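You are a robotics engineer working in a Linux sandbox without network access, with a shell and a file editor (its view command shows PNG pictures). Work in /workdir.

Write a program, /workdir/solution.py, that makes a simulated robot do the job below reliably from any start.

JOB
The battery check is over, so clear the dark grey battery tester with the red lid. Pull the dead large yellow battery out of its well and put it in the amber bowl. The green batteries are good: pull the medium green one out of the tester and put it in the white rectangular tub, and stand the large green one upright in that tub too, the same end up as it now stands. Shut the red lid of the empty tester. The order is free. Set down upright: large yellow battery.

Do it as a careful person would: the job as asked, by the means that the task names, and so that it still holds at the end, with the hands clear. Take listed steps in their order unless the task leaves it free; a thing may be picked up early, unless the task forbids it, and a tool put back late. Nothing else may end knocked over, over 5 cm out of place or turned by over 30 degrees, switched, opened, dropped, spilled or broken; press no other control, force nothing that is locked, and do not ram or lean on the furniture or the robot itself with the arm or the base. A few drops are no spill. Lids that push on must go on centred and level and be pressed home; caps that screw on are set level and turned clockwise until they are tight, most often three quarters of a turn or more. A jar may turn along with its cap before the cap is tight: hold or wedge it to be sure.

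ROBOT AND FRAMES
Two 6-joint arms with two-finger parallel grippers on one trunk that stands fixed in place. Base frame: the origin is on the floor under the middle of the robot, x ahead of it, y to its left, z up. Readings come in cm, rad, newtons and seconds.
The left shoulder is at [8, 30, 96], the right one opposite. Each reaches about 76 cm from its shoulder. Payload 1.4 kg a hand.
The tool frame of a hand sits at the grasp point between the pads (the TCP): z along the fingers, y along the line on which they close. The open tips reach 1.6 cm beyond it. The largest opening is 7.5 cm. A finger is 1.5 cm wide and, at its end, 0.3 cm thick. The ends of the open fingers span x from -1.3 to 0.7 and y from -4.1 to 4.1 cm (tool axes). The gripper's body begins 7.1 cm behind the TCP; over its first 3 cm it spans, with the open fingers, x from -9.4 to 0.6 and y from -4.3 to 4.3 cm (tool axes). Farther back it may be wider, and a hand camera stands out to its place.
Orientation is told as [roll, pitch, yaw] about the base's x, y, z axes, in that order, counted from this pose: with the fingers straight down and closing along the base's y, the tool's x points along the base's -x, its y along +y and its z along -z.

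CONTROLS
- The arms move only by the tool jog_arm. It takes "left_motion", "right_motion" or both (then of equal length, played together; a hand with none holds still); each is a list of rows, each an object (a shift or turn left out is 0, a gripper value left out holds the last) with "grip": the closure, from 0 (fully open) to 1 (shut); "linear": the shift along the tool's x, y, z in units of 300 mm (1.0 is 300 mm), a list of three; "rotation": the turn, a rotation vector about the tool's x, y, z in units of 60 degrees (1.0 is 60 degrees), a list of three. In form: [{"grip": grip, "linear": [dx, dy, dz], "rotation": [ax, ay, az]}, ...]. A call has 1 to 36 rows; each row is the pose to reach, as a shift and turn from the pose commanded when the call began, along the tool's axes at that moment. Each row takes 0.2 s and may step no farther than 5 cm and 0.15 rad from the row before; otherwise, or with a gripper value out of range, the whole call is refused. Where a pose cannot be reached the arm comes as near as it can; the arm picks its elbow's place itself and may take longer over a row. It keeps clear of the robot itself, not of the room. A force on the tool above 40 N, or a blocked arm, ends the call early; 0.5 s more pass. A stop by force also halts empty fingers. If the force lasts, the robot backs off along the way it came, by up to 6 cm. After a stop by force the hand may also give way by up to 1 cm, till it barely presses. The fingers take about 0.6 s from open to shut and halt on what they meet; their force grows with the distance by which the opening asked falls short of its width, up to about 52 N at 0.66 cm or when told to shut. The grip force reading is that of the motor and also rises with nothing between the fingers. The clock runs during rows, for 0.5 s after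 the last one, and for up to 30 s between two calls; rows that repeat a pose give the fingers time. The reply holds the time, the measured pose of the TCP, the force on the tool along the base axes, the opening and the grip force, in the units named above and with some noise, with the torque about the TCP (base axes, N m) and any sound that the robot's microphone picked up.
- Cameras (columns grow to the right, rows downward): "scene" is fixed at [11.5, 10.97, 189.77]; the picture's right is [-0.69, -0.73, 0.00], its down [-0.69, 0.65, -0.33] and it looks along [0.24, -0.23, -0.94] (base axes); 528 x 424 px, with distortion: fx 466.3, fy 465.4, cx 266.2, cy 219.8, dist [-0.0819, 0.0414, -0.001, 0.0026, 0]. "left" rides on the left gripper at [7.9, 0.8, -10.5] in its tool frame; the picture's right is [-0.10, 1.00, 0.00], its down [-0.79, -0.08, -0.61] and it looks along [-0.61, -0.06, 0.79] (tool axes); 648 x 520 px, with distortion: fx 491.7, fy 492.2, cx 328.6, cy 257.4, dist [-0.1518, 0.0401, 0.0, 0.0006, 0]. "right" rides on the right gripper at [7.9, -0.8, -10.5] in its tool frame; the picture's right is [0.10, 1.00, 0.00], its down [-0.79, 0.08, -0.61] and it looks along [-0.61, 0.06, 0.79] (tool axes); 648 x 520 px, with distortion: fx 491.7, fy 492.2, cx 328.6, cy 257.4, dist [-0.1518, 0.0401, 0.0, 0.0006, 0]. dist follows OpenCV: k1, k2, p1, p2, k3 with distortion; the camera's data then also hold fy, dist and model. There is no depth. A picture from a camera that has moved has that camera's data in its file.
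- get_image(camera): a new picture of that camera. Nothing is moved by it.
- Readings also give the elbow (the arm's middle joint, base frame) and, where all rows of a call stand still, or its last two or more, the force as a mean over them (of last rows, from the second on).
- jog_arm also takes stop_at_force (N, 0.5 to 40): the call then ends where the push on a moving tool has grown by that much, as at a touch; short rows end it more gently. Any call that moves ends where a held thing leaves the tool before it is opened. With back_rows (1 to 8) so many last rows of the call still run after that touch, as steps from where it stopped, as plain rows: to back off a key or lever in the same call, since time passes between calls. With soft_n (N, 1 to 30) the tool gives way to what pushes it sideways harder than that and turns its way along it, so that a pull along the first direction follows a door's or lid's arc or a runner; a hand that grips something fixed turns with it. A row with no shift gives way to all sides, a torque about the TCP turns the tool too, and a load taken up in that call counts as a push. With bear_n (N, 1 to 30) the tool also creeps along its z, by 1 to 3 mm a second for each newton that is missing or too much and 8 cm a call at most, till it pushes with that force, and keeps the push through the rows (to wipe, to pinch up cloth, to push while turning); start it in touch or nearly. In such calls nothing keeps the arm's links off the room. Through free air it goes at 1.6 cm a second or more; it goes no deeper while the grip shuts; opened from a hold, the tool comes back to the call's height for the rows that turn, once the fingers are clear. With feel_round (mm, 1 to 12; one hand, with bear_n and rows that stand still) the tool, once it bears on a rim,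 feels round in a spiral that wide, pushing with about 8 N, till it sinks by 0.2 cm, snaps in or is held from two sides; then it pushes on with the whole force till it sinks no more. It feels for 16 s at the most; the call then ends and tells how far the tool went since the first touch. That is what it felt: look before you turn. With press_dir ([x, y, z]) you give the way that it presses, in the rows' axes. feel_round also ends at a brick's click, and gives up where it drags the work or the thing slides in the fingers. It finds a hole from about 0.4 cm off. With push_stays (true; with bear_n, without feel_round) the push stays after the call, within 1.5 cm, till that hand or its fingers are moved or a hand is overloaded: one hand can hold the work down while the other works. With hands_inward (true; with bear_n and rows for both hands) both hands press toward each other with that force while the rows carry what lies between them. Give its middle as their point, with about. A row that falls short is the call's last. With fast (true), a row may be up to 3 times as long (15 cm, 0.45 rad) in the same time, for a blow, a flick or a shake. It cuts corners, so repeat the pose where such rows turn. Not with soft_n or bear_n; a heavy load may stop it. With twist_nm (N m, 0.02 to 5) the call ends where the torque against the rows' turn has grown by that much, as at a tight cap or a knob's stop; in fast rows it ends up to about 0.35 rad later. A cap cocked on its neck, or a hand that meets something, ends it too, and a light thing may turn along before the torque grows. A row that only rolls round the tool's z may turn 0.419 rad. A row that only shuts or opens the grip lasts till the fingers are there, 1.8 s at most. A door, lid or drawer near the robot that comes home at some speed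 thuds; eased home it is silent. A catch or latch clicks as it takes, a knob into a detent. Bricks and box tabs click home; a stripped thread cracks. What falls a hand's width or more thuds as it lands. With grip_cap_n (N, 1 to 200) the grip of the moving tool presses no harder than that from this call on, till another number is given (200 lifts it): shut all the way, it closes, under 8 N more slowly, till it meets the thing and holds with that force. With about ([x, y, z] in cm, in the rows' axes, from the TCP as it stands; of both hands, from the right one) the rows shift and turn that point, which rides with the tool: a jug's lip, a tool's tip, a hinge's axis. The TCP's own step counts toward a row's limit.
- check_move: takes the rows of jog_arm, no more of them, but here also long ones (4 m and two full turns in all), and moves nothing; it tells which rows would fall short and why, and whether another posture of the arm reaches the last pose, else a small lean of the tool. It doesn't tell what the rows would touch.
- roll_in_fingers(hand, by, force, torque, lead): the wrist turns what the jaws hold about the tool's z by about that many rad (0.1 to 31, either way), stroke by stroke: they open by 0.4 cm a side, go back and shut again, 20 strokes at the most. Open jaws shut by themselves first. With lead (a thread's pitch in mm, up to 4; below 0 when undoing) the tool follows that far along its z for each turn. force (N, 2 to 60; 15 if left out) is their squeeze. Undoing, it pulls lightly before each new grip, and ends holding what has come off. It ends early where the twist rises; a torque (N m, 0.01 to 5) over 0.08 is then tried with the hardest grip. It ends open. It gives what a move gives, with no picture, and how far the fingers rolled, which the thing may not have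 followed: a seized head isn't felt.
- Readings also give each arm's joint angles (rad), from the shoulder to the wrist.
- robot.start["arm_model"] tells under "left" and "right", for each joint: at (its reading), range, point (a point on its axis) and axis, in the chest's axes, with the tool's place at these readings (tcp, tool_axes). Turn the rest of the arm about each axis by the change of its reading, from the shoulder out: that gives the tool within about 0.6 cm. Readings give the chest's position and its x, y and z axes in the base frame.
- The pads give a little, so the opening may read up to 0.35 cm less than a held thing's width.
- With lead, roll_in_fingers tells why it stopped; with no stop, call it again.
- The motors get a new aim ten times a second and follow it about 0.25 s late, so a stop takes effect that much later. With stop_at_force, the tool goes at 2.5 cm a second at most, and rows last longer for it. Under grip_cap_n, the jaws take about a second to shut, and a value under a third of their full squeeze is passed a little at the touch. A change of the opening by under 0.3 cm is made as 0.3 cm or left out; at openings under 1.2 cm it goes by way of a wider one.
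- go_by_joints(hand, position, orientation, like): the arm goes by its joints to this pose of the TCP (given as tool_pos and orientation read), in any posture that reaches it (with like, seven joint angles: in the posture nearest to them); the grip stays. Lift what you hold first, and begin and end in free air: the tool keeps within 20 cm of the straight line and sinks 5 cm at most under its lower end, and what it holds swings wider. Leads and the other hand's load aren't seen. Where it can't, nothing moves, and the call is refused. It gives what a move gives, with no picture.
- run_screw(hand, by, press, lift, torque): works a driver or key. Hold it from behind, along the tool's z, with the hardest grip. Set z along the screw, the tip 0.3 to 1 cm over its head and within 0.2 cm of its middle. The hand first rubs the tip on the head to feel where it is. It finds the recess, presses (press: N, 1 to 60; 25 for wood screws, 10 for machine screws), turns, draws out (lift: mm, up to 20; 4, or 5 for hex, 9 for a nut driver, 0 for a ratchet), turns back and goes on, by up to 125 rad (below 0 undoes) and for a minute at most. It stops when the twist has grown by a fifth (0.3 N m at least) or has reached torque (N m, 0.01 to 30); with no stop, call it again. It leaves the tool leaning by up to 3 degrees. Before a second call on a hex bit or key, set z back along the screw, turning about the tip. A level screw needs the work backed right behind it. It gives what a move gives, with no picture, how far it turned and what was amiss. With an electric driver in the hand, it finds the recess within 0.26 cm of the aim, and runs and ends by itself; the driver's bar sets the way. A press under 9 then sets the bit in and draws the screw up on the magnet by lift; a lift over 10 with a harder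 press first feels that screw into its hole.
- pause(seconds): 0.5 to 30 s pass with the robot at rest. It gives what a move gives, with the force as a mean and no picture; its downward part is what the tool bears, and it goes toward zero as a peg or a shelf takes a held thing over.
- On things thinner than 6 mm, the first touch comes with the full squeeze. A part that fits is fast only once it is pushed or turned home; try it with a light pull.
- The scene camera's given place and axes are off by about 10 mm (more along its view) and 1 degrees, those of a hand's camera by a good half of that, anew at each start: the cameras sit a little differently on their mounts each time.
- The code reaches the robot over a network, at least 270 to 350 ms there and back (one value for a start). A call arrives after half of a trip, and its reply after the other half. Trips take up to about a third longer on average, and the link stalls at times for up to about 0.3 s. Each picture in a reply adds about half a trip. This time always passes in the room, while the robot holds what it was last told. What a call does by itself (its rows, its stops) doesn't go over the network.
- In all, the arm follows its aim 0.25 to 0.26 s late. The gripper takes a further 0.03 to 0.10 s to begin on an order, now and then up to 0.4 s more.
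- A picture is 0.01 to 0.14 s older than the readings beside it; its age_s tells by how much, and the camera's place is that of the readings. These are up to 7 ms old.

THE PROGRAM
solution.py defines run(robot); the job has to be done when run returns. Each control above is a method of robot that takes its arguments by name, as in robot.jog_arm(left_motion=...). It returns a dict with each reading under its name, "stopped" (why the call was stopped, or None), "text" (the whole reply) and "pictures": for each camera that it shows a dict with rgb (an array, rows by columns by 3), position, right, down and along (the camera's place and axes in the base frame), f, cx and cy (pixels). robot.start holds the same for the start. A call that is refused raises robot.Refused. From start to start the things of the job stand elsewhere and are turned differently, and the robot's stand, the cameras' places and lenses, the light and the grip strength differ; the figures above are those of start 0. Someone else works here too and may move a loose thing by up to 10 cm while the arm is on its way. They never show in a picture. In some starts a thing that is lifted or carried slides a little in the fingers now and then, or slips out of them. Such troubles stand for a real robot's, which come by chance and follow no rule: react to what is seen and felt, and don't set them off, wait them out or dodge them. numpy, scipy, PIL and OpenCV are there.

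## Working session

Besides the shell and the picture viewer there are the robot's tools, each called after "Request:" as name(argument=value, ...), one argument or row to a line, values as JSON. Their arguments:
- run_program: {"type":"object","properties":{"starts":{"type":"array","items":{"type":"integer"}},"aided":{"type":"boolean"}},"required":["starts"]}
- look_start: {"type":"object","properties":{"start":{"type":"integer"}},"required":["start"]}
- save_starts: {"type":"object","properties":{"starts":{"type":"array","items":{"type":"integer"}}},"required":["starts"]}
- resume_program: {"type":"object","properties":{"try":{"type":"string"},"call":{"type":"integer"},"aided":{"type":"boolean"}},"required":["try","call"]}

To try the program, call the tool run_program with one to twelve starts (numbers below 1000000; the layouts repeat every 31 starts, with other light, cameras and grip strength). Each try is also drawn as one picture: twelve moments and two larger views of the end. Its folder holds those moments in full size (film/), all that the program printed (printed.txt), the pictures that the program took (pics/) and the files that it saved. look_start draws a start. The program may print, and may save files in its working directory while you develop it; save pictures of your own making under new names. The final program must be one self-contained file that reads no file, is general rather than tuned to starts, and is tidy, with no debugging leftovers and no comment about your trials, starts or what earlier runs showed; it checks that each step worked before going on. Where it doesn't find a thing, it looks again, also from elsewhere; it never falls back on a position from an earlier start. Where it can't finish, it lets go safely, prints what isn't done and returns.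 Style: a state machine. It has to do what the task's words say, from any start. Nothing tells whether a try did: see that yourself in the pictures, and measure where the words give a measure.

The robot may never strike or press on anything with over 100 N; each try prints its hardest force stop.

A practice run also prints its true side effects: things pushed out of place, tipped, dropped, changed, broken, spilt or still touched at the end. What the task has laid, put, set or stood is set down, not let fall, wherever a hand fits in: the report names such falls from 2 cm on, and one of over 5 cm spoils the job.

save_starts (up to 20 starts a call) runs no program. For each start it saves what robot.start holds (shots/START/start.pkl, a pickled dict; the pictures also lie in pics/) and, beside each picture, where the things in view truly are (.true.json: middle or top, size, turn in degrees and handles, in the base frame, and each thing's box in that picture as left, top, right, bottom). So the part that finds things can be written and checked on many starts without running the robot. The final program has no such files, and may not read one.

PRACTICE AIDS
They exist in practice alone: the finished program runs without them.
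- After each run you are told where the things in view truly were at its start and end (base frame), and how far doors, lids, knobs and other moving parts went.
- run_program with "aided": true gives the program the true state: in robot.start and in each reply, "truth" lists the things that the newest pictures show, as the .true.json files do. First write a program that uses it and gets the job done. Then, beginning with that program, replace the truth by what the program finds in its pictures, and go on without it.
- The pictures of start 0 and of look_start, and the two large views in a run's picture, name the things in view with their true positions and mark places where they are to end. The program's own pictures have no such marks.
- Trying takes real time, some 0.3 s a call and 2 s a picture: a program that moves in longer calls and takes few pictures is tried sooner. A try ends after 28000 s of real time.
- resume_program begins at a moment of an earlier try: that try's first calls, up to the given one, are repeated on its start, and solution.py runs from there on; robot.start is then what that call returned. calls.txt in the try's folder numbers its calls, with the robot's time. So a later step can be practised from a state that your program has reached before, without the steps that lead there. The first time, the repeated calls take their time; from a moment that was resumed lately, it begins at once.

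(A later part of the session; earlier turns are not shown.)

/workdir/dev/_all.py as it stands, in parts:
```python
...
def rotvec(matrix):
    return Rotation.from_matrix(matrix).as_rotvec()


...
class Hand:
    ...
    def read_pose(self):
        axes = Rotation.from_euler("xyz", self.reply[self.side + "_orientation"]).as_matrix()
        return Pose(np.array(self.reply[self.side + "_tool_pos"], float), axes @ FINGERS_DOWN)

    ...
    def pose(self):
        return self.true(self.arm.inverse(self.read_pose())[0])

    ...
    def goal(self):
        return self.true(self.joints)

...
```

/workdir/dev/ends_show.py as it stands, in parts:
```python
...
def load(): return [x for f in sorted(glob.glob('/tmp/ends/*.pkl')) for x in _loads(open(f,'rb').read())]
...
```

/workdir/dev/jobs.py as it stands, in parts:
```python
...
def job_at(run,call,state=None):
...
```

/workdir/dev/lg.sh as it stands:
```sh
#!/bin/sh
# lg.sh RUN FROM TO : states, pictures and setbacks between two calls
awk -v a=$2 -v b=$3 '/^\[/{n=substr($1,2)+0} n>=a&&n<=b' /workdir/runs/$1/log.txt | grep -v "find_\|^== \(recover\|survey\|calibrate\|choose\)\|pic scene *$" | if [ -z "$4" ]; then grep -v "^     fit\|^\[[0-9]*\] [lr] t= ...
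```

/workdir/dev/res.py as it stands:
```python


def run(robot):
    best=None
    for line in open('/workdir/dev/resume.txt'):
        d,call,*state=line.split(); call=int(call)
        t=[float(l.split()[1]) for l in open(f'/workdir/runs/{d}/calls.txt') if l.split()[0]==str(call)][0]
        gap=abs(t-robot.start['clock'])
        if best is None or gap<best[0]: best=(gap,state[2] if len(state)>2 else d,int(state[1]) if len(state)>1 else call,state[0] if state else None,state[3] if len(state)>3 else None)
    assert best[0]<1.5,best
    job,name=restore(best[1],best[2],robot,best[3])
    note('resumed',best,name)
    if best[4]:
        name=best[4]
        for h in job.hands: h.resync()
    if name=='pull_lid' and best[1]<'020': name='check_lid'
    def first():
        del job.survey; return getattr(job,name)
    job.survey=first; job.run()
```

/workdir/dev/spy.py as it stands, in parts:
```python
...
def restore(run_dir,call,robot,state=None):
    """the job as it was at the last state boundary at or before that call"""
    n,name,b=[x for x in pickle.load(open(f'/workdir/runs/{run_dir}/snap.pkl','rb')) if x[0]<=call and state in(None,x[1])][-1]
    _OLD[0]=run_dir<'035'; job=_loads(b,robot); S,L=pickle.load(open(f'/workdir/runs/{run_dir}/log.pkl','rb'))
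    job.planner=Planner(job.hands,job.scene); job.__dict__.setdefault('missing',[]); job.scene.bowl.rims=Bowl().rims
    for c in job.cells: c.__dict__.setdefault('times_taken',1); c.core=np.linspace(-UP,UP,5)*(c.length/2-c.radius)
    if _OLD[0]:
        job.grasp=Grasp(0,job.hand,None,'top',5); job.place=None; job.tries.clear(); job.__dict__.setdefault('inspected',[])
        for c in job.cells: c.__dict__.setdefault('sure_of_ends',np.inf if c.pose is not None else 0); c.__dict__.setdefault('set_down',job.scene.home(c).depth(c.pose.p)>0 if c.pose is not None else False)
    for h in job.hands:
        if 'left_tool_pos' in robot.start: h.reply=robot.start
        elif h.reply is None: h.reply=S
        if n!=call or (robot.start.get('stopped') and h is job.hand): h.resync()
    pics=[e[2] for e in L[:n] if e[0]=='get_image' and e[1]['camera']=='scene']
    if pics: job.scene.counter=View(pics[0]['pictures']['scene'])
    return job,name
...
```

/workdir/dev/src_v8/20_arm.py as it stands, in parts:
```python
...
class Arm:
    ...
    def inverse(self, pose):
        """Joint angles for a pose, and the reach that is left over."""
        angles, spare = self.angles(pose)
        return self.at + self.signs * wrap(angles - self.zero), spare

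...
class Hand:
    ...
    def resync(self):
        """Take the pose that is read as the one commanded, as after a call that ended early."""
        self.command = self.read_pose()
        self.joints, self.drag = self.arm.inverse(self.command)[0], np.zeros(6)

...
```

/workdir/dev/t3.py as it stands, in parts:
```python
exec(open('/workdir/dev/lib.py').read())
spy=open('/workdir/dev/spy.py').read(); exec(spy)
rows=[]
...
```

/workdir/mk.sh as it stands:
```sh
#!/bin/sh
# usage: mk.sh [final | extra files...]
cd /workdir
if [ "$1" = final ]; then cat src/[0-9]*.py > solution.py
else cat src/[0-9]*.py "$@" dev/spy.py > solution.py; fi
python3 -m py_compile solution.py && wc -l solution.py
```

```bash
cd /workdir && dev/lg.sh 077_start251 108 175 all | cut -c1-220 | grep -v "fit \[" | head -120
```

```text
[108] l t=182 n=1 read=[67.04 18.4  98.76] F=[-7.7  2.7 -4.9] w=3.19 gf=54.6  
[109] l t=183 n=1 read=[67.32 18.34 98.92] F=[14. -2.  2.] w=3.19 gf=54.8  
[110] l t=184 n=1 read=[67.34 18.4  98.89] F=[ 3.6 -0.4 -2. ] w=3.19 gf=55.3  
[111] l t=185 n=1 read=[67.28 18.42 99.06] F=[ 2.  -1.1 -2.5] w=3.19 gf=55.2  
[112] pic left large[67.0, 18.4, 97.9]t1 lid[70.2, 15.2, 101.3]a100.0 medium[66.7, 14.3, 96.2] tester[65.9, 15.1, 95.0]
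== carry large yellow 
[113] pic scene large[67.0, 18.4, 98.0]t1
[114] l t=189 n=8 read=[ 64.58  26.26 101.72] F=[ 7.4 -0.6  1.8] w=3.19 gf=54.9  
!! staged drop large yellow [ 61.69  27.6  100.91]
[115] l t=191 n=3 read=[ 64.48  26.19 101.48] F=[ 3.2 -0.4  1.2] w=6.48 gf=0.0  ["left hand out of reach, approached as far as the arm can: row 1 (row 1: the arm can't take that pose from this posture; short by
!! SETBACK carry the left arm stopped: out of reach
[116] l t=192 n=3 read=[ 65.31  26.23 106.02] F=[-2.2 -0.6 -1.7] w=0.0 gf=37.4  
[117] l t=194 n=3 read=[ 65.31  26.24 106.01] F=[-1.6  0.6  0.8] w=4.0 gf=0.1  
[118] l t=196 n=4 read=[ 62.19  26.48 108.73] F=[ 5.6 -1.   2.4] w=7.51 gf=0.0  
[119] l t=200 n=16 read=[ 29.14  42.29 111.19] F=[3.3 0.6 2.8] w=7.51 gf=0.0  
[120] pic scene large[59.2, 23.5, 93.1]t90
== search large yellow 
     patches [([57.73, 24.71])]
[122] l t=205 n=13 read=[ 49.33  24.09 109.94] F=[1.5 0.4 1.2] w=7.51 gf=0.0  
[123] pic left 
[124] l t=209 n=4 read=[ 52.37  26.45 109.62] F=[5.1 0.5 3.3] w=7.51 gf=0.0  
[125] pic left 
[126] l t=213 n=8 read=[ 45.28  10.89 109.59] F=[ 3.5 -2.   2.5] w=7.51 gf=0.1  
[127] pic left 
     end_evidence 0.22
[128] l t=219 n=17 read=[ 29.09  42.33 111.23] F=[ 0.1 -1.2 -0.5] w=7.51 gf=0.0  
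[129] r t=224 n=22 read=[ 42.47  -0.46 107.91] F=[-7.  -4.7 -6.7] w=7.45 gf=0.1  
[130] pic right 
     end_evidence 0.75
     end_evidence 0.82
     plan ('large yellow', ('left', 'side', 7.8))
[131] r t=232 n=22 read=[ 28.58 -43.74 109.14] F=[4.3 0.6 3.4] w=7.45 gf=0.1  
== aim large yellow side o4.9 ruNone push None left t -53 tilt 40 yaw 25 slope 9 skew 1 at [56.4  24.29 93.04] up [-0.96 -0.27 -0.03]
[132] l t=236 n=16 read=[ 47.87  20.63 109.05] F=[-7.1  3.9 -5.5] w=7.51 gf=0.1  
[133] l t=237 n=5 read=[ 50.97  20.32 103.27] F=[ 0.4 -2.2  4.6] w=7.51 gf=0.1  
[134] pic left 
     end_evidence 0.57
[135] l t=240 n=4 read=[ 57.77  22.61 100.93] F=[-10.5   3.6  -4.8] w=4.9 gf=0.1  
== reach large yellow 
[136] l t=241 n=3 read=[58.73 22.84 99.99] F=[-8.5  1.7 -2.9] w=4.9 gf=0.1  
[137] l t=242 n=1 read=[58.15 22.84 97.73] F=[12.4 -4.5  2.7] w=4.9 gf=0.0  
[138] l t=243 n=1 read=[58.14 22.71 98.01] F=[-4.6  0.5 -4. ] w=4.9 gf=0.1  
[139] l t=244 n=1 read=[58.16 22.55 98.78] F=[ 1.3 -0.3 -0.5] w=4.9 gf=0.1  
[140] l t=246 n=1 read=[58.18 22.5  98.8 ] F=[ 7.1 -1.9  2. ] w=4.9 gf=0.1  
[141] pic left 
     end_evidence 0.65
[142] l t=247 n=1 read=[ 58.75  22.61 100.98] F=[-12.8   3.6  -5.4] w=4.9 gf=0.0  
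[143] l t=248 n=1 read=[58.27 22.5  98.34] F=[ 6.7 -1.9  3.3] w=4.9 gf=0.2  
[144] l t=249 n=1 read=[58.24 22.4  98.31] F=[10.1 -1.8  4.1] w=4.9 gf=0.0  
[145] l t=250 n=1 read=[58.24 22.28 98.28] F=[ 4.3 -0.6  1.1] w=4.9 gf=0.2  
[146] l t=251 n=1 read=[58.22 22.26 98.29] F=[ 3.8 -0.9  1.1] w=4.9 gf=0.0  
[147] pic left 
     end_evidence 0.73
[148] l t=253 n=1 read=[58.64 22.47 99.96] F=[-7.3  1.9 -3.4] w=4.9 gf=0.0  
[149] l t=254 n=1 read=[58.14 22.64 97.89] F=[-6.7  1.2 -4.1] w=4.9 gf=0.1  
[150] l t=255 n=1 read=[58.12 22.41 98.13] F=[-6.4  2.3 -3.2] w=4.9 gf=0.1  
[151] l t=256 n=1 read=[58.24 22.39 98.2 ] F=[ 8.7 -3.   3.4] w=4.9 gf=0.0  
[152] l t=257 n=1 read=[58.24 22.4  98.18] F=[ 5.7 -1.   1.4] w=4.9 gf=0.1  
[153] pic left 
     end_evidence 0.74
[154] l t=259 n=1 read=[ 58.69  22.4  100.84] F=[-11.6   3.4  -4.9] w=4.9 gf=0.0  
[155] l t=260 n=1 read=[58.07 22.47 98.11] F=[-6.3  1.2 -2.5] w=4.9 gf=0.1  
[156] l t=261 n=1 read=[58.1  22.57 98.2 ] F=[-5.3  1.4 -2.2] w=4.9 gf=0.0  
[157] l t=262 n=1 read=[58.1  22.44 98.21] F=[-1.7  0.9 -1.4] w=4.9 gf=0.0  
[158] l t=263 n=1 read=[58.1  22.44 98.21] F=[ 0.   0.1 -1.2] w=4.9 gf=0.1  
[159] pic left 
     end_evidence 0.8
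!! SETBACK reach the fingers could not be lined up with the large yellow
[160] l t=266 n=7 read=[ 56.94  22.05 106.07] F=[-3.8  2.5 -2.2] w=4.9 gf=0.0  
[161] l t=268 n=4 read=[ 54.13  22.59 109.45] F=[ 1.9  0.3 -1.4] w=7.51 gf=0.1  
[162] l t=272 n=16 read=[ 29.24  42.22 111.19] F=[3.9 0.3 3.3] w=7.51 gf=0.2  
== search large yellow 
     patches [([57.73, 24.71])]
[165] l t=278 n=16 read=[ 48.89  30.79 110.44] F=[-0.3 -0.3  0.7] w=7.51 gf=0.1  ['left hand out of reach, approached as far as the arm can: row 15 (row 15: joint 4 at its end (1 is at the shoulder); short by 0
!! SETBACK search the left arm stopped: out of reach
[166] l t=282 n=19 read=[ 29.12  42.23 108.9 ] F=[-1.5 -0.4 -3.4] w=7.51 gf=0.0  
== search large yellow 
     patches [([57.74, 24.73])]
[169] l t=288 n=13 read=[ 49.18  24.   107.49] F=[ 0.5 -0.1  0.4] w=7.51 gf=0.0  
[170] pic left 
     end_evidence 0.85
     plan ('large yellow', ('left', 'side', 9.5))
== aim large yellow side o5.3 ruNone push None left t -43 tilt 48 yaw 20 slope -4 skew 11 at [56.99 24.53 93.05] up [-0.97 -0.23 -0.03]
[171] l t=293 n=11 read=[ 48.06  20.33 107.05] F=[ 7.4 -1.8  4. ] w=7.51 gf=0.0  
[172] l t=295 n=5 read=[ 51.06  19.43 100.79] F=[0.2 0.  1.5] w=7.51 gf=0.1  
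[173] pic left 
     end_evidence 0.69
[174] l t=297 n=4 read=[57.58 22.65 97.54] F=[-6.9  0.5 -1.8] w=5.29 gf=0.1  
== reach large yellow 
[175] l t=298 n=3 read=[58.79 22.97 96.95] F=[-1.5 -0.9  2.3] w=5.29 gf=0.1  
```

```bash
cd /workdir && cat src/20_arm.py
```

```text
# ---------------------------------------------------------------- arms

class Arm:
    """Kinematics of one arm, built from the robot's own arm model."""

    def __init__(self, model, chest):
        real = norm(np.array(model["axis"])) > 0.5
        self.at = np.array(model["at"])[real]
        self.range = np.array(model["range"])[real]
        self.points = np.array(model["point"])[real] + chest
        self.axes = unit(np.array(model["axis"])[real])
        self.tool = Pose(np.array(model["tcp"]) + chest, rot(rotvec(np.array(model["tool_axes"]).T)))
        base, shoulder, elbow, forearm, hand, roll = self.points
        wrist = hand + self.axes[4] * ((roll - hand) @ self.axes[4])
        self.base, self.wrist = base, self.tool.inner(wrist)
        self.shoulder = norm((shoulder - base)[:2]), shoulder[2]
        self.links = norm(np.diff([shoulder, elbow, forearm, wrist], axis=0))
        self.zero = self.angles(self.tool)[0]
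        self.signs = np.array([np.sign(wrap(self.angles(self.forward(self.at + step))[0] - self.zero) @ step)
                               for step in 0.01 * np.eye(6)])

    def angles(self, pose):
        upper, fore, last = self.links
        wrist = pose.outer(self.wrist)
        swing = bearing(wrist - self.base)
        out, fingers = heading(swing), pose.R[:, 2]
        pitch = np.arctan2(fingers[2], fingers @ out)
        side = np.arcsin(np.clip(fingers[1] * out[0] - fingers[0] * out[1], -1, 1))
        far = (wrist - self.base) @ out - self.shoulder[0] - last * np.cos(pitch)
        high = wrist[2] - self.shoulder[1] - last * np.sin(pitch)
        span = np.hypot(far, high)
        bend = np.arccos(np.clip((span ** 2 - upper ** 2 - fore ** 2) / (2 * upper * fore), -1, 1))
        lift = np.arctan2(high, far) + np.arctan2(fore * np.sin(bend), upper + fore * np.cos(bend))
        across = np.cos(pitch) * UP - np.sin(pitch) * out
        roll = np.arctan2(across @ pose.R[:, 1], -across @ pose.R[:, 0])
        return np.array([swing, lift, bend, pitch - lift + bend, side, roll]), upper + fore - span

    def inverse(self, pose):
        """Joint angles for a pose, and the reach that is left over."""
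        angles, spare = self.angles(pose)
        return self.at + self.signs * wrap(angles - self.zero), spare

    def forearm(self, pose):
        """Points from the elbow to the wrist."""
        swing, lift, bend = self.angles(pose)[0][:3]
        elbow = np.r_[self.base[:2], self.shoulder[1]] + self.shoulder[0] * heading(swing)
        elbow += self.links[0] * (np.cos(lift) * heading(swing) + np.sin(lift) * UP)
        joint = elbow + self.links[1] * (np.cos(lift - bend) * heading(swing) + np.sin(lift - bend) * UP)
        return np.vstack([np.linspace(elbow, joint, 7), pose.outer(self.wrist)])

    def chain(self, joints):
        """How each link has moved from where the model has it."""
        links = [ORIGIN]
        for point, axis, turn in zip(self.points, self.axes, joints - self.at):
            links.append(links[-1] @ ORIGIN.turned(axis * turn, point))
        return links[1:]

    def forward(self, joints):
        return self.chain(joints)[-1] @ self.tool

    def skeleton(self, joints):
        return np.array([link.outer(point) for link, point in zip(self.chain(joints), self.points)])


class Hand:
    """One hand. Its poses are true ones: the readings with the measured errors taken out."""

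    FRICTION = np.array([0.004, 0.013, 0.008, 0.007, 0.005, 0.005])
    STIFFNESS = np.array([8000, 8000, 8000, 1200, 1200, 1200])
    ERRORS = np.array([0.01, 0.01, 0.01, 0.05, 0.03, 0.05, 2.5, 2.5, 0.4])

    def __init__(self, robot, side):
        self.robot, self.side, self.reply = robot, side, robot.start
        self.arm = Arm(robot.start["arm_model"][side], np.array(robot.start["chest position"]))
        self.told_mount = self.read_pose().inverse() @ camera_pose(robot.start["pictures"][side])
        self.mount = self.told_mount
        self.offsets, self.shift, self.sag = np.zeros(6), np.zeros(3), np.zeros(6)
        self.calibrated = self.heard_click = False
        self.resync()

    def read_pose(self):
        axes = Rotation.from_euler("xyz", self.reply[self.side + "_orientation"]).as_matrix()
        return Pose(np.array(self.reply[self.side + "_tool_pos"], float), axes @ FINGERS_DOWN)

    def resync(self):
        """Take the pose that is read as the one commanded, as after a call that ended early."""
        self.command = self.read_pose()
        self.joints, self.drag = self.arm.inverse(self.command)[0], np.zeros(6)

    def true(self, joints):
        return self.arm.forward(joints + self.offsets).shifted(self.shift)

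    @property
    def pose(self):
        return self.true(self.arm.inverse(self.read_pose())[0])

    @property
    def goal(self):
        return self.true(self.joints)

    @property
    def width(self):
        return self.reply[self.side + "_width"]

    def body(self):
        """Centres and radii of spheres that cover the arm and the hand."""
        pose = self.pose
        bones = self.arm.skeleton(self.solve(pose)[0] + self.offsets) + self.shift
        bones = np.insert(bones, 5, 1.9 * bones[4] - 0.9 * pose.outer(self.arm.wrist), 0)
        spheres = [(point, 4.6) for ends in zip(bones, bones[1:]) for point in np.linspace(*ends, 7)]
        return spheres + [(pose.outer(sphere[:3]), sphere[3] + 0.6) for sphere in hand_spheres(self.width)]

    def solve(self, pose):
        """Joint readings for a pose, and how far inside the arm's range it lies (cm)."""
        joints, spare = self.arm.inverse(pose.shifted(-self.shift))
        joints = joints - self.offsets
        room = min((joints - self.arm.range[:, 0]).min(), (self.arm.range[:, 1] - joints).min())
        return joints, min(spare, 20 * room)

    def margin(self, *poses):
        return min(self.solve(pose)[1] for pose in poses)

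    def radial(self, point):
        return bearing(point - self.shift - self.arm.base)

    def distance(self, point):
        return norm((point - self.shift - self.arm.base)[:2])

    def within_reach(self, pose):
        """The pose, as far as is needed tilted forward if it is steep, else drawn toward the arm's base."""
        out, options = heading(self.radial(pose.p)), [pose]
        while self.margin(pose) < 1 and len(options) < 20:
            steep = pose.R[:, 2] @ out < 0.6
            pose = pose.turned(3 * DEG * np.cross(out, UP), pose.p) if steep else pose.shifted(-out)
            options.append(pose)
        return options[np.argmax([self.margin(option) - 0.03 * count for count, option in enumerate(options)])]

    def play(self, path, opening=None):
        """Run through joint goals, leading each by the friction that it has to overcome."""
        aims = [self.command]
        for joints in path:
            self.drag = np.clip(self.drag + joints - self.joints, -self.FRICTION, self.FRICTION)
            self.joints = joints
            led = np.clip(joints + self.sag + self.drag, *(self.arm.range + [0.03, -0.03]).T)
            aims += aims[-1].steps_to(self.arm.forward(led), 4.7, 0.14)
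        grip = {} if opening is None else {"grip": 1 - opening / FULL_OPENING}
        for first in range(1, len(aims), 36):
            steps = [self.command.inverse() @ aim for aim in aims[first:first + 36]]
            rows = [{"linear": list(step.p / 30), "rotation": list(rotvec(step.R) / (60 * DEG)), **grip}
                    for step in steps]
            try:
                self.reply = self.robot.jog_arm(**{self.side + "_motion": rows})
            except self.robot.Refused as refusal:
                self.resync()
                raise Setback(f"a move was refused: {refusal}")
            self.command = aims[first + len(rows) - 1]
            self.heard_click |= "click" in self.reply["text"]
            if self.reply["stopped"] or "out of reach" in self.reply["text"]:
                self.resync()
                raise Setback(f"the {self.side} arm stopped: {self.reply['stopped'] or 'out of reach'}")

    def move(self, *poses, pace=2.0, opening=None):
        """Go in straight lines through the poses, by pace cm a row."""
        way = [self.goal]
        for pose in poses:
            way += way[-1].steps_to(pose, pace, 0.04 * pace)
        if self.margin(way[-1]) < 0 or self.margin(*way[1:]) < -2:
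            raise Setback(f"a pose is beyond the {self.side} arm")
        self.play([self.solve(pose)[0] for pose in way[1:]], opening)

    def swing(self, pose, opening=None, pace=2.5):
        """Go to a pose by the joints, in free air."""
        joints, start = self.solve(pose)[0], self.goal
        rows = int(2 + max(norm(pose.p - start.p) / pace, np.abs(joints - self.joints).max() / 0.06,
                           norm(rotvec(start.R.T @ pose.R)) / 0.08))
        self.play(list(np.linspace(self.joints, joints, rows + 1)[1:]), opening)

    def settle(self, within=0.15):
        """Take out what friction and load leave between the goal and the pose. Gives whether the way was free."""
        before = self.sag
        for _ in range(4):
            if norm(self.pose.p - self.goal.p) < within:
                break
            lead = self.drag + 0.8 * (self.joints - self.arm.inverse(self.read_pose())[0])
            self.drag = np.clip(lead, -self.FRICTION, self.FRICTION)
            self.sag = np.clip(self.sag + lead - self.drag, -0.06, 0.06)
            self.play([self.joints])
        free = norm(self.pose.p - self.goal.p) < 0.7
        self.sag = self.sag if free else before
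        return free

    def grip(self, opening):
        self.play([self.joints] * 3, opening)

    def touch_down(self, most):
        """Go down in short steps until the hand no longer follows. Gives whether it met something."""
        for _ in range(int(most / 0.7)):
            high = self.pose.p[2]
            self.move(self.goal.shifted(-0.7 * UP), pace=0.35)
            if high - self.pose.p[2] < 0.25 and self.pose.p[2] - self.goal.p[2] > 0.9:
                return True
        return False

    def press(self, force):
        """Come down softly on what is just below, bear on it with this force and ease off. Gives whether it was met.

        Each joint is led by what it will yield, so that the fingertips do not slide.
        The robot may end a hard push early, which does no harm.
        """
        start, rest = self.goal, self.joints
        levers = np.array([self.true(rest + step).p[2] - start.p[2] for step in 1e-4 * np.eye(6)]) / 1e-4
        yields = levers / self.STIFFNESS
        light = 3 / (levers @ yields)
        self.play([rest - now * yields for now in np.linspace(0, light, 7)[1:]])
        met = self.pose.p[2] > start.p[2] - 2.2
        if met:
            rows = len(self.goal.steps_to(self.true(rest - force * yields), 4.2, 0.125))
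            rising = np.linspace(light, force, 1 + rows)
            with suppress(Setback):
                self.play([rest - now * yields for now in np.r_[rising[1:], force, rising[::-1]]])
        return met

    def look(self):
        picture = self.robot.get_image(camera=self.side)["pictures"][self.side]
        joints = self.arm.inverse(camera_pose(picture) @ self.told_mount.inverse())[0]
        return HandView(picture, self, joints)

    def calibrate(self, view, seen, known):
        """Find the errors of the readings from a thing that was seen at one pose and stands at another."""
        from_tool = view.tool.inverse() @ seen

        def misfit(errors):
            now = self.arm.forward(view.joints + errors[:6]).shifted(errors[6:]) @ from_tool
            return np.r_[(now.p - known.p) / 0.1, rotvec(now.R @ known.R.T) / [0.005, 0.005, 0.03],
                         errors / self.ERRORS]

        errors = least_squares(misfit, np.zeros(9)).x
        self.offsets, self.shift, self.calibrated = errors[:6], errors[6:], True
```

```bash
cd /workdir && grep -h "out of reach" runs/077_start251/log.txt | cut -c1-600; echo; for r in 06[0-9] 07[0-8]; do grep -l "out of reach" runs/${r}_*/log.txt 2>/dev/null; done; echo; ls -d runs/06[0-9]_* runs/07*_* | wc -l; grep -h "SETBACK" runs/07[0-8]_*/log.txt | sed 's/large yellow\|large green\|medium green/CELL/' | sort | uniq -c | sort -rn
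```

```text
[115] l t=191 n=3 read=[ 64.48  26.19 101.48] F=[ 3.2 -0.4  1.2] w=6.48 gf=0.0  ["left hand out of reach, approached as far as the arm can: row 1 (row 1: the arm can't take that pose from this posture; short by 0.0 cm and 0.052 rad)"]
!! SETBACK carry the left arm stopped: out of reach
[165] l t=278 n=16 read=[ 48.89  30.79 110.44] F=[-0.3 -0.3  0.7] w=7.51 gf=0.1  ['left hand out of reach, approached as far as the arm can: row 15 (row 15: joint 4 at its end (1 is at the shoulder); short by 0.9 cm and 0.035 rad)']
!! SETBACK search the left arm stopped: out of reach

runs/077_start251/log.txt

61
     29 !! SETBACK carry staged drop
      5 !! SETBACK search the CELL battery was not found
      5 !! SETBACK choose no hand can take the CELL battery
      4 !! SETBACK reach the CELL battery has moved
      3 !! SETBACK carry the right arm stopped: stopped in row 9 (right hand): the held thing left the tool; the commanded pose is now the measured one
      3 !! SETBACK aim the CELL battery is not where it was
      2 !! SETBACK reach something is in the way of the fingers
      1 !! SETBACK search the left arm stopped: out of reach
      1 !! SETBACK recover the left arm stopped: stopped in row 1 (left hand): the held thing left the tool; the commanded pose is now the measured one
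      1 !! SETBACK reach the fingers could not be lined up with the CELL battery
      1 !! SETBACK inspect the CELL battery is no longer in its place
      1 !! SETBACK close the fingers did not close on the CELL battery alone
      1 !! SETBACK carry the right arm stopped: stopped in row 8 (right hand): the held thing left the tool; the commanded pose is now the measured one
      1 !! SETBACK carry the right arm stopped: stopped in row 5 (right hand): the held thing left the tool; the commanded pose is now the measured one
      1 !! SETBACK carry the right arm stopped: stopped in row 1 (right hand): the held thing left the tool; the commanded pose is now the measured one
      1 !! SETBACK carry the left arm stopped: stopped in row 5 (left hand): the held thing left the tool; the commanded pose is now the measured one
      1 !! SETBACK carry the left arm stopped: stopped in row 11 (left hand): the held thing left the tool; the commanded pose is now the measured one
      1 !! SETBACK carry the left arm stopped: out of reach
```

```bash
cd /workdir && cat dev/lib.py dev/jobs.py; grep -n "read=\[ *2[89]\.[0-9]* *4[23]" runs/077_start251/log.txt | cut -c1-120; python3 - <<'E'
import pickle,numpy as np
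S,L=pickle.load(open('/workdir/runs/077_start251/log.pkl','rb'))
for i,(n,k,r) in enumerate(L,1):
    if n=='jog_arm' and 28<r['left_tool_pos'][0]<31 and r['left_tool_pos'][1]>40: print(i,r['left_tool_pos'],r['left_orientation'])
for i in (114,115,116,165,166): print(i,L[i-1][2]['text'][:900]);print()
E
```

```text
import glob,pickle,sys,os,json,time
src=''.join(open(f).read() for f in sorted(glob.glob('/workdir/src/[0-8]*.py')))
exec(compile(src,'/workdir/dev/_all.py','exec')); open('/workdir/dev/_all.py','w').write(src)
np.set_printoptions(precision=2,suppress=True,linewidth=200)
class Fake:
    class Refused(Exception): pass
    def __init__(s,st): s.start=pickle.load(open(f'/workdir/shots/{st%31}/start.pkl','rb')) if isinstance(st,int) else st
def mosaic(ims,cols,out='/workdir/v/a.png',scale=1):
    ims=list(ims); h=max(i.shape[0] for i in ims); w=max(i.shape[1] for i in ims)
    ims=[np.pad(i,((0,h-i.shape[0]),(0,w-i.shape[1]),(0,0))) for i in ims]
    while len(ims)%cols: ims.append(ims[0]*0)
    M=np.vstack([np.hstack(ims[i:i+cols]) for i in range(0,len(ims),cols)])
    if scale!=1: M=cv2.resize(M,None,fx=scale,fy=scale,interpolation=cv2.INTER_AREA if scale<1 else cv2.INTER_CUBIC)
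    cv2.imwrite(out,M[...,::-1])
def overlay(view,items,txt='',gamma=0.7):
    im=(255*(view.picture['rgb']/255.)**gamma).astype(np.uint8)
    for model,pose in items:
        for u in trace(view,model,pose)[1]:
            if np.abs(u).max()<3000: cv2.circle(im,tuple((u*16).astype(int)),16,(0,255,255),-1,cv2.LINE_AA,4)
    if isinstance(view,HandView): im=np.ascontiguousarray(im[::-1,::-1])
    cv2.putText(im,txt,(5,im.shape[0]-10),0,0.7,(255,0,255),2)
    return im
def load_pic(path):
    d=json.load(open(path+'.json')); d['rgb']=cv2.imread(path+'.png')[...,::-1].copy(); return d
exec(open('/workdir/dev/lib.py').read())
import io
def job_at(run,call,state=None):
    S,L=pickle.load(open(f'/workdir/runs/{run}/log.pkl','rb')); robot=Fake(S)
    n,name,b=[x for x in pickle.load(open(f'/workdir/runs/{run}/snap.pkl','rb')) if x[0]<=call and state in(None,x[1])][-1]
    u=pickle.Unpickler(io.BytesIO(b)); u.persistent_load=lambda k: robot if k=='ROBOT' else None if k=='BIG' else globals()[k]
    job=u.load(); tried=job.planner; job.planner=Planner(job.hands,job.scene)
    for h in job.hands:
        if h.reply is None: h.reply=S
    pics=[e[2] for e in L[:n] if e[0]=='get_image' and e[1]['camera']=='scene']
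    job.scene.counter=View(pics[0]['pictures']['scene'])
    return job,n,L
236:[119] l t=200 n=16 read=[ 29.14  42.29 111.19] F=[3.3 0.6 2.8] w=7.51 gf=0.0  
284:[128] l t=219 n=17 read=[ 29.09  42.33 111.23] F=[ 0.1 -1.2 -0.5] w=7.51 gf=0.0  
348:[162] l t=272 n=16 read=[ 29.24  42.22 111.19] F=[3.9 0.3 3.3] w=7.51 gf=0.2  
362:[166] l t=282 n=19 read=[ 29.12  42.23 108.9 ] F=[-1.5 -0.4 -3.4] w=7.51 gf=0.0  
538:[257] l t=436 n=19 read=[ 28.5   42.06 108.85] F=[-0.5 -0.5 -1.4] w=7.51 gf=0.1  
627:[299] l t=505 n=18 read=[ 28.6   42.25 108.41] F=[3.4 1.1 4. ] w=7.51 gf=0.1  
13 [28.44, 41.96, 108.02] [-0.016, -0.471, 0.642]
14 [28.39, 41.93, 108.01] [-0.016, -0.47, 0.642]
16 [28.39, 41.94, 108.01] [-0.016, -0.47, 0.642]
19 [28.38, 41.94, 108.01] [-0.016, -0.469, 0.644]
20 [28.38, 41.94, 108.01] [-0.016, -0.469, 0.644]
22 [28.38, 41.95, 108.01] [-0.016, -0.469, 0.644]
23 [28.37, 41.95, 108.01] [-0.016, -0.469, 0.644]
24 [28.37, 41.95, 108.01] [-0.016, -0.469, 0.644]
25 [28.37, 41.95, 108.01] [-0.016, -0.469, 0.644]
26 [28.37, 41.95, 108.01] [-0.016, -0.469, 0.644]
27 [28.37, 41.95, 108.01] [-0.016, -0.469, 0.644]
29 [28.37, 41.95, 108.0] [-0.016, -0.469, 0.644]
30 [28.37, 41.95, 108.0] [-0.016, -0.469, 0.644]
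31 [28.37, 41.95, 108.0] [-0.016, -0.469, 0.644]
32 [28.36, 41.95, 108.0] [-0.016, -0.469, 0.644]
33 [28.36, 41.95, 108.0] [-0.016, -0.469, 0.644]
35 [28.36, 41.95, 108.0] [-0.016, -0.469, 0.644]
36 [28.36, 41.96, 108.0] [-0.016, -0.469, 0.644]
37 [28.36, 41.96, 108.0] [-0.016, -0.469, 0.644]
38 [28.35, 41.96, 108.0] [-0.016, -0.469, 0.644]
39 [28.35, 41.96, 108.0] [-0.016, -0.469, 0.644]
42 [28.35, 41.96, 108.0] [-0.016, -0.47, 0.646]
43 [28.35, 41.96, 108.0] [-0.016, -0.468, 0.646]
44 [28.35, 41.96, 108.0] [-0.016, -0.468, 0.646]
45 [28.35, 41.96, 108.0] [-0.016, -0.468, 0.646]
46 [28.34, 41.96, 108.0] [-0.016, -0.468, 0.646]
47 [28.34, 41.96, 108.0] [-0.016, -0.468, 0.646]
48 [28.34, 41.96, 108.0] [-0.016, -0.468, 0.646]
119 [29.14, 42.29, 111.19] [-0.031, -0.524, 0.651]
128 [29.09, 42.33, 111.23] [-0.028, -0.529, 0.654]
129 [29.09, 42.33, 111.23] [-0.03, -0.529, 0.654]
131 [29.09, 42.34, 111.23] [-0.03, -0.529, 0.654]
162 [29.24, 42.22, 111.19] [-0.03, -0.52, 0.649]
166 [29.12, 42.23, 108.9] [-0.031, -0.517, 0.641]
257 [28.5, 42.06, 108.85] [-0.012, -0.488, 0.643]
299 [28.6, 42.25, 108.41] [-0.014, -0.489, 0.646]
300 [28.57, 42.26, 108.39] [-0.014, -0.487, 0.647]
301 [28.57, 42.26, 108.38] [-0.014, -0.487, 0.647]
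303 [28.56, 42.26, 108.38] [-0.014, -0.487, 0.647]
304 [28.56, 42.26, 108.37] [-0.012, -0.487, 0.648]
305 [28.56, 42.26, 108.37] [-0.012, -0.487, 0.648]
306 [28.55, 42.26, 108.37] [-0.012, -0.487, 0.648]
307 [28.55, 42.26, 108.36] [-0.012, -0.487, 0.648]
309 [28.53, 42.27, 108.39] [-0.012, -0.487, 0.648]
310 [28.53, 42.27, 108.38] [-0.012, -0.487, 0.648]
311 [28.53, 42.27, 108.38] [-0.012, -0.487, 0.648]
312 [28.52, 42.27, 108.38] [-0.012, -0.485, 0.648]
313 [28.52, 42.27, 108.37] [-0.012, -0.485, 0.648]
314 [28.52, 42.27, 108.37] [-0.012, -0.485, 0.648]
317 [28.5, 42.26, 108.36] [-0.012, -0.485, 0.648]
320 [28.5, 42.26, 108.36] [-0.012, -0.485, 0.648]
321 [28.5, 42.26, 108.36] [-0.012, -0.485, 0.648]
322 [28.49, 42.26, 108.35] [-0.012, -0.485, 0.648]
323 [28.49, 42.26, 108.35] [-0.012, -0.485, 0.648]
324 [28.49, 42.26, 108.35] [-0.012, -0.485, 0.648]
325 [28.49, 42.26, 108.35] [-0.012, -0.485, 0.648]
326 [28.48, 42.26, 108.35] [-0.012, -0.485, 0.648]
327 [28.48, 42.26, 108.34] [-0.012, -0.485, 0.648]
328 [28.48, 42.26, 108.34] [-0.012, -0.485, 0.648]
329 [28.48, 42.27, 108.34] [-0.012, -0.485, 0.648]
330 [28.48, 42.27, 108.34] [-0.012, -0.485, 0.648]
332 [28.47, 42.28, 108.33] [-0.012, -0.485, 0.648]
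348 [28.48, 41.88, 108.42] [-0.015, -0.489, 0.639]
350 [28.46, 41.89, 108.4] [-0.014, -0.489, 0.641]
352 [28.44, 41.89, 108.38] [-0.014, -0.487, 0.64]
355 [28.61, 41.91, 108.26] [-0.019, -0.49, 0.639]
356 [28.53, 41.9, 108.25] [-0.017, -0.489, 0.639]
358 [28.53, 41.91, 108.23] [-0.017, -0.487, 0.639]
114 clock: 189.1
left_tool_pos: [64.58, 26.26, 101.72]
left_orientation: [-0.043, -0.937, -0.005]
left_ft_force: [7.4, -0.6, 1.8]
left_moment: [0.01, 0.06, -0.03]
left_width: 3.19
left_finger_force: 54.9
left_joint angles: [0.061, 0.592, 0.0, 1.157, 0.454, 1.573, 0.033]
left_elbow: [22.7, 29.0, 117.9]
right_tool_pos: [28.38, -43.4, 109.21]
right_orientation: [-0.011, -0.536, -0.58]
right_ft_force: [0.4, 0.6, -0.3]
right_moment: [0.0, -0.01, -0.03]
right_width: 7.45
right_finger_force: 0.0
right_joint angles: [-0.524, -0.276, 0.0, 1.648, 1.236, 1.611, 0.049]
right_elbow: [1.51, -27.42, 121.42]
left joints allow a turn about the tool's z of: [2.094, -1.92]
chest position: [0.02, 0.01, 96.02]
chest axes: [[1.0, 0.0, 0.0], [0.0, 1.0, 0.0], [0.0, 0.0, 1.0]]

115 clock: 190.8
left_tool_pos: [64.48, 26.19, 101.48]
left_orientation: [-0.042, -0.93, -0.009]
left_ft_force: [3.2, -0.4, 1.2]
left_mean force: [4.54, -0.18, 1.87]
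left_moment: [-0.01, 0.04, 0.02]
left_width: 6.48
left_finger_force: 0.0
left_joint angles: [0.063, 0.593, 0.0, 1.159, 0.459, 1.571, 0.033]
left_elbow: [22.7, 28.9, 117.91]
left hand out of reach, approached as far as the arm can: row 1 (row 1: the arm can't take that pose from this posture; short by 0.0 cm and 0.052 rad)
right_tool_pos: [28.38, -43.4, 109.21]
right_orientation: [-0.011, -0.536, -0.58]
right_ft_force: [1.1, -0.3, -0.4]
right_mean force: [0.58, -0.21, 0.19]
right_moment: [-0.04, -0.02, 0.02]
right_width: 7.45
right_finger_force: 0.0
right_joint angles: [-0.524, -0.276, 0.0, 1.648, 1.236, 1.611, 0.049]
right_elbow: [1.51, -27.42, 121.42]
left joints allow a turn about the tool's z of: [2.094, -1.92]
chest position

116 clock: 192.2
left_tool_pos: [65.31, 26.23, 106.02]
left_orientation: [-0.049, -0.995, -0.004]
left_ft_force: [-2.2, -0.6, -1.7]
left_mean force: [-5.49, 0.0, -1.76]
left_moment: [-0.01, -0.01, 0.03]
left_width: 0.0
left_finger_force: 37.4
left_joint angles: [0.061, 0.6, 0.0, 1.011, 0.534, 1.571, 0.031]
left_elbow: [22.92, 29.0, 117.79]
right_tool_pos: [28.37, -43.4, 109.21]
right_orientation: [-0.011, -0.536, -0.58]
right_ft_force: [1.2, -1.0, 0.7]
right_mean force: [0.59, -0.25, 0.63]
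right_moment: [-0.02, 0.0, 0.05]
right_width: 7.45
right_finger_force: 0.1
right_joint angles: [-0.524, -0.276, 0.0, 1.648, 1.236, 1.611, 0.049]
right_elbow: [1.51, -27.42, 121.42]
left joints allow a turn about the tool's z of: [2.094, -1.92]
chest position: [0.02, 0.01, 96.02]
chest axes: [[1.0, 0.0, 0.0], [0.0, 1.0, 0.0], [0.0, 0.0, 1.0]]

165 clock: 277.6
left_tool_pos: [48.89, 30.79, 110.44]
left_orientation: [-0.028, -0.515, -0.405]
left_ft_force: [-0.3, -0.3, 0.7]
left_moment: [0.01, 0.07, 0.05]
left_width: 7.51
left_finger_force: 0.1
left_joint angles: [-0.075, 0.555, 0.0, 0.604, 1.529, 1.316, -0.428]
left_elbow: [21.89, 31.21, 118.4]
left hand out of reach, approached as far as the arm can: row 15 (row 15: joint 4 at its end (1 is at the shoulder); short by 0.9 cm and 0.035 rad)
right_tool_pos: [28.45, -43.72, 109.05]
right_orientation: [-0.012, -0.539, -0.578]
right_ft_force: [1.1, -0.2, -0.3]
right_moment: [-0.04, -0.05, 0.0]
right_width: 7.45
right_finger_force: 0.1
right_joint angles: [-0.532, -0.274, 0.0, 1.655, 1.223, 1.607, 0.038]
right_elbow: [1.6, -27.4, 121.4]
left joints allow a turn about the tool's z of: [1.571, -0.175]
chest position: [0.02, 0.01, 96.02]
chest axes: [[1.0, 0.0, 0.0], [0.0, 1.0, 0.0], [0.0, 

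166 clock: 282.3
left_tool_pos: [29.12, 42.23, 108.9]
left_orientation: [-0.031, -0.517, 0.641]
left_ft_force: [-1.5, -0.4, -3.4]
left_moment: [0.02, -0.09, -0.1]
left_width: 7.51
left_finger_force: 0.0
left_joint angles: [-0.48, -0.262, 0.0, 1.646, 1.244, 1.618, 0.14]
left_elbow: [1.7, 27.8, 121.5]
right_tool_pos: [28.45, -43.71, 109.05]
right_orientation: [-0.012, -0.539, -0.578]
right_ft_force: [0.7, -0.3, 0.5]
right_moment: [-0.01, -0.05, 0.02]
right_width: 7.45
right_finger_force: 0.1
right_joint angles: [-0.532, -0.274, 0.0, 1.655, 1.223, 1.607, 0.038]
right_elbow: [1.6, -27.4, 121.4]
left joints allow a turn about the tool's z of: [2.269, -1.92]
chest position: [0.02, 0.01, 96.02]
chest axes: [[1.0, 0.0, 0.0], [0.0, 1.0, 0.0], [0.0, 0.0, 1.0]]
```

```bash
cd /workdir && cat > dev/t17.py <<'E'
exec(open('/workdir/dev/jobs.py').read())
np.set_printoptions(precision=3)
run=sys.argv[1]
for call in map(int,sys.argv[2:]):
    job,n,L=job_at(run,call)
    h=job.hand
    r=h.read_pose()
    print(n,h.side,'sag',h.sag,'drag',h.drag,'cmd-read',h.command.p-r.p,rotvec(h.command.R@r.R.T),'goal-pose',h.goal.p-h.pose.p)
E
python3 dev/t17.py 077_start251 60 80 95 100 104 107 112 115 116 119 131 135 162 170 174 190
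```

```text
60 left sag [0. 0. 0. 0. 0. 0.] drag [ 0.004  0.013  0.008 -0.007  0.005  0.005] cmd-read [ 0.003 -0.117 -0.577] [ 0.006  0.007 -0.001] goal-pose [ 0.128 -0.014  0.264]
77 left sag [ 0.    -0.008 -0.017 -0.018  0.     0.   ] drag [ 0.002  0.011 -0.008  0.007 -0.004 -0.002] cmd-read [ 0.419 -0.357  1.012] [-0.019 -0.033 -0.005] goal-pose [ 0.128  0.107 -0.044]
92 left sag [ 0.    -0.003 -0.017 -0.018  0.    -0.003] drag [-0.004  0.012  0.008 -0.007 -0.005 -0.005] cmd-read [-0.06   0.179 -1.409] [ 0.004  0.017 -0.003] goal-pose [-0.677  0.102 -1.748]
92 left sag [ 0.    -0.003 -0.017 -0.018  0.    -0.003] drag [-0.004  0.012  0.008 -0.007 -0.005 -0.005] cmd-read [-0.06   0.179 -1.409] [ 0.004  0.017 -0.003] goal-pose [-0.677  0.102 -1.748]
92 left sag [ 0.    -0.003 -0.017 -0.018  0.    -0.003] drag [-0.004  0.012  0.008 -0.007 -0.005 -0.005] cmd-read [-0.06   0.179 -1.409] [ 0.004  0.017 -0.003] goal-pose [-0.677  0.102 -1.748]
106 left sag [ 0.     0.005 -0.013  0.005  0.001 -0.001] drag [ 0.004  0.013 -0.008  0.007  0.005  0.005] cmd-read [ 0.09  -0.179 -0.542] [0.    0.006 0.002] goal-pose [-0.069  0.016 -0.145]
112 left sag [ 0.    -0.015 -0.013 -0.018  0.002 -0.001] drag [ 0.001 -0.013  0.008 -0.007  0.004  0.002] cmd-read [ 0.337 -0.017  2.768] [-0.008 -0.067  0.003] goal-pose [-0.042  0.037  0.444]
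115 left sag [ 0.    -0.015 -0.013 -0.018  0.002 -0.001] drag [0. 0. 0. 0. 0. 0.] cmd-read [0. 0. 0.] [0. 0. 0.] goal-pose [0. 0. 0.]
115 left sag [ 0.    -0.015 -0.013 -0.018  0.002 -0.001] drag [0. 0. 0. 0. 0. 0.] cmd-read [0. 0. 0.] [0. 0. 0.] goal-pose [0. 0. 0.]
117 left sag [ 0.    -0.015 -0.013 -0.018  0.002 -0.001] drag [0. 0. 0. 0. 0. 0.] cmd-read [-0.402 -0.032 -2.831] [0.004 0.019 0.002] goal-pose [-0.76  -0.056 -4.59 ]
131 left sag [ 0.    -0.015 -0.013 -0.018  0.002 -0.001] drag [-0.004 -0.013  0.008 -0.007  0.005  0.005] cmd-read [-0.248 -0.127 -2.124] [-0.001  0.005  0.003] goal-pose [-0.38  -0.437 -3.211]
135 left sag [ 0.    -0.015 -0.013 -0.018  0.002 -0.001] drag [-0.004  0.013 -0.008  0.007 -0.005 -0.005] cmd-read [-0.5   -0.367 -2.595] [-0.004  0.014 -0.008] goal-pose [-1.108 -0.414 -3.519]
159 left sag [ 0.    -0.015 -0.013 -0.018  0.002 -0.001] drag [ 0.004 -0.012  0.008 -0.007 -0.004  0.005] cmd-read [-0.457 -0.308 -1.924] [-0.008 -0.001  0.003] goal-pose [-0.492  0.099 -1.877]
170 left sag [ 0.    -0.015 -0.013 -0.018  0.002 -0.001] drag [ 0.004  0.013 -0.008 -0.007 -0.005 -0.005] cmd-read [ 0.223 -0.364 -0.01 ] [ 0.004 -0.003 -0.002] goal-pose [-0.555 -0.07  -0.971]
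174 left sag [ 0.    -0.015 -0.013 -0.018  0.002 -0.001] drag [-0.004  0.013 -0.008 -0.007 -0.005 -0.005] cmd-read [0.386 0.144 0.374] [ 0.005 -0.015  0.001] goal-pose [-0.554  0.169 -0.85 ]
187 left sag [-0.002 -0.008 -0.013 -0.001  0.008 -0.001] drag [ 0.004  0.013 -0.008  0.007  0.005  0.005] cmd-read [0.488 0.047 0.43 ] [ 0.016 -0.03   0.022] goal-pose [ 0.168  0.084 -0.105]
```

```bash
cd /workdir && python3 - <<'E'
import sys
sys.path.insert(0,'/workdir/dev'); from ed import sub
sub('20_arm.py','''        self.calibrated = self.heard_click = False
        self.resync()
''','''        self.calibrated = self.heard_click = False
        self.command = self.read_pose()
        self.resync()
''')
sub('20_arm.py','''        """Take the pose that is read as the one commanded, as after a call that ended early."""
        self.command = self.read_pose()
        self.joints, self.drag = self.arm.inverse(self.command)[0], np.zeros(6)
''','''        """Take the pose that is read as the goal, as after a call that did not get to its own."""
        self.joints, self.drag = self.arm.inverse(self.read_pose())[0], np.zeros(6)
''')
sub('20_arm.py','''            self.command = aims[first + len(rows) - 1]
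''','''            self.command = self.read_pose() if self.reply["stopped"] else aims[first + len(rows) - 1]
''')
s=open('/workdir/dev/spy.py').read()
s=s.replace("and h is job.hand): h.resync()","and h is job.hand): h.resync(); h.command=h.read_pose()")
open('/workdir/dev/spy.py','w').write(s)
s=open('/workdir/dev/res.py').read()
s=s.replace("for h in job.hands: h.resync()","for h in job.hands: h.resync(); h.command=h.read_pose()")
open('/workdir/dev/res.py','w').write(s)
E
grep -h -o "stopped in row [0-9]* ([a-z]* hand):.*" runs/*/log.txt | sed 's/row [0-9]*/row N/; s/left\|right/X/g; s/[0-9.]\+/N/g' | cut -c1-230 | sort | uniq -c | sort -rn | head -20; grep -h "^\[.*\] [lr] t=" runs/*/log.txt | grep -v "stopped in row" | grep -o "gf=[0-9.]* [a-zA-Z].*" | sed 's/[0-9.]\+/N/g' | cut -c1-200 | sort | uniq -c | head
```

```text
     36 stopped in row N (X hand): the held thing X the tool; the commanded pose is now the measured one ['stopped in row N (X hand): the held thing X the tool; the commanded pose is now the measured one']
     36 stopped in row N (X hand): the held thing X the tool; the commanded pose is now the measured one
     11 stopped in row N (X hand): the arm was blocked (hand on something outside); the commanded pose is now the measured one ['stops so far: N', 'stopped in row N (X hand): the arm was blocked (hand on something outside); the commanded 
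     11 stopped in row N (X hand): the arm was blocked (forearm on something outside); the commanded pose is now the measured one ['the X forearm leant on something, up to N N', 'stops so far: N', 'stopped in row N (X hand): the arm was b
     11 stopped in row N (X hand): the arm was blocked (forearm on something outside); the commanded pose is now the measured one
     10 stopped in row N (X hand): the arm was blocked (hand on something outside); the commanded pose is now the measured one ['heard: click', 'stops so far: N', 'stopped in row N (X hand): the arm was blocked (hand on something outside)
      4 stopped in row N (X hand): the arm was blocked (hand on something outside); the commanded pose is now the measured one
      2 stopped in row N (X hand): the arm was blocked (hand on something outside); the commanded pose is now the measured one [-N, -N, N]
      1 stopped in row N (X hand): the force on the tool passed its limit at N N (the readings are from after the stop); the commanded pose is now the measured one ['stops so far: N, the hardest at N N', 'stopped in row N (X hand): the fo
      1 stopped in row N (X hand): the force on the tool passed its limit at N N (the readings are from after the stop); the commanded pose is now the measured one ['heard: click', 'stops so far: N, the hardest at N N', 'stopped in row N 
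      1 stopped in row N (X hand): the force on the tool passed its limit at N N (the readings are from after the stop); the commanded pose is now the measured one
      1 stopped in row N (X hand): the arm was blocked (hand on something outside); the commanded pose is now the measured one [N, N, N]
      1 stopped in row N (X hand): the arm was blocked (hand on something outside); the commanded pose is now the measured one ['stops so far: N, the hardest at N N', 'stopped in row N (X hand): the arm was blocked (hand on something outs
      1 stopped in row N (X hand): the arm was blocked (hand on something outside); the commanded pose is now the measured one None
```

```bash
cd /workdir && ./mk.sh && python3 -c "print([(n,n%31) for n in range(279,304,2)])"
```

```text
2215 solution.py
[(279, 0), (281, 2), (283, 4), (285, 6), (287, 8), (289, 10), (291, 12), (293, 14), (295, 16), (297, 18), (299, 20), (301, 22), (303, 24)]
```

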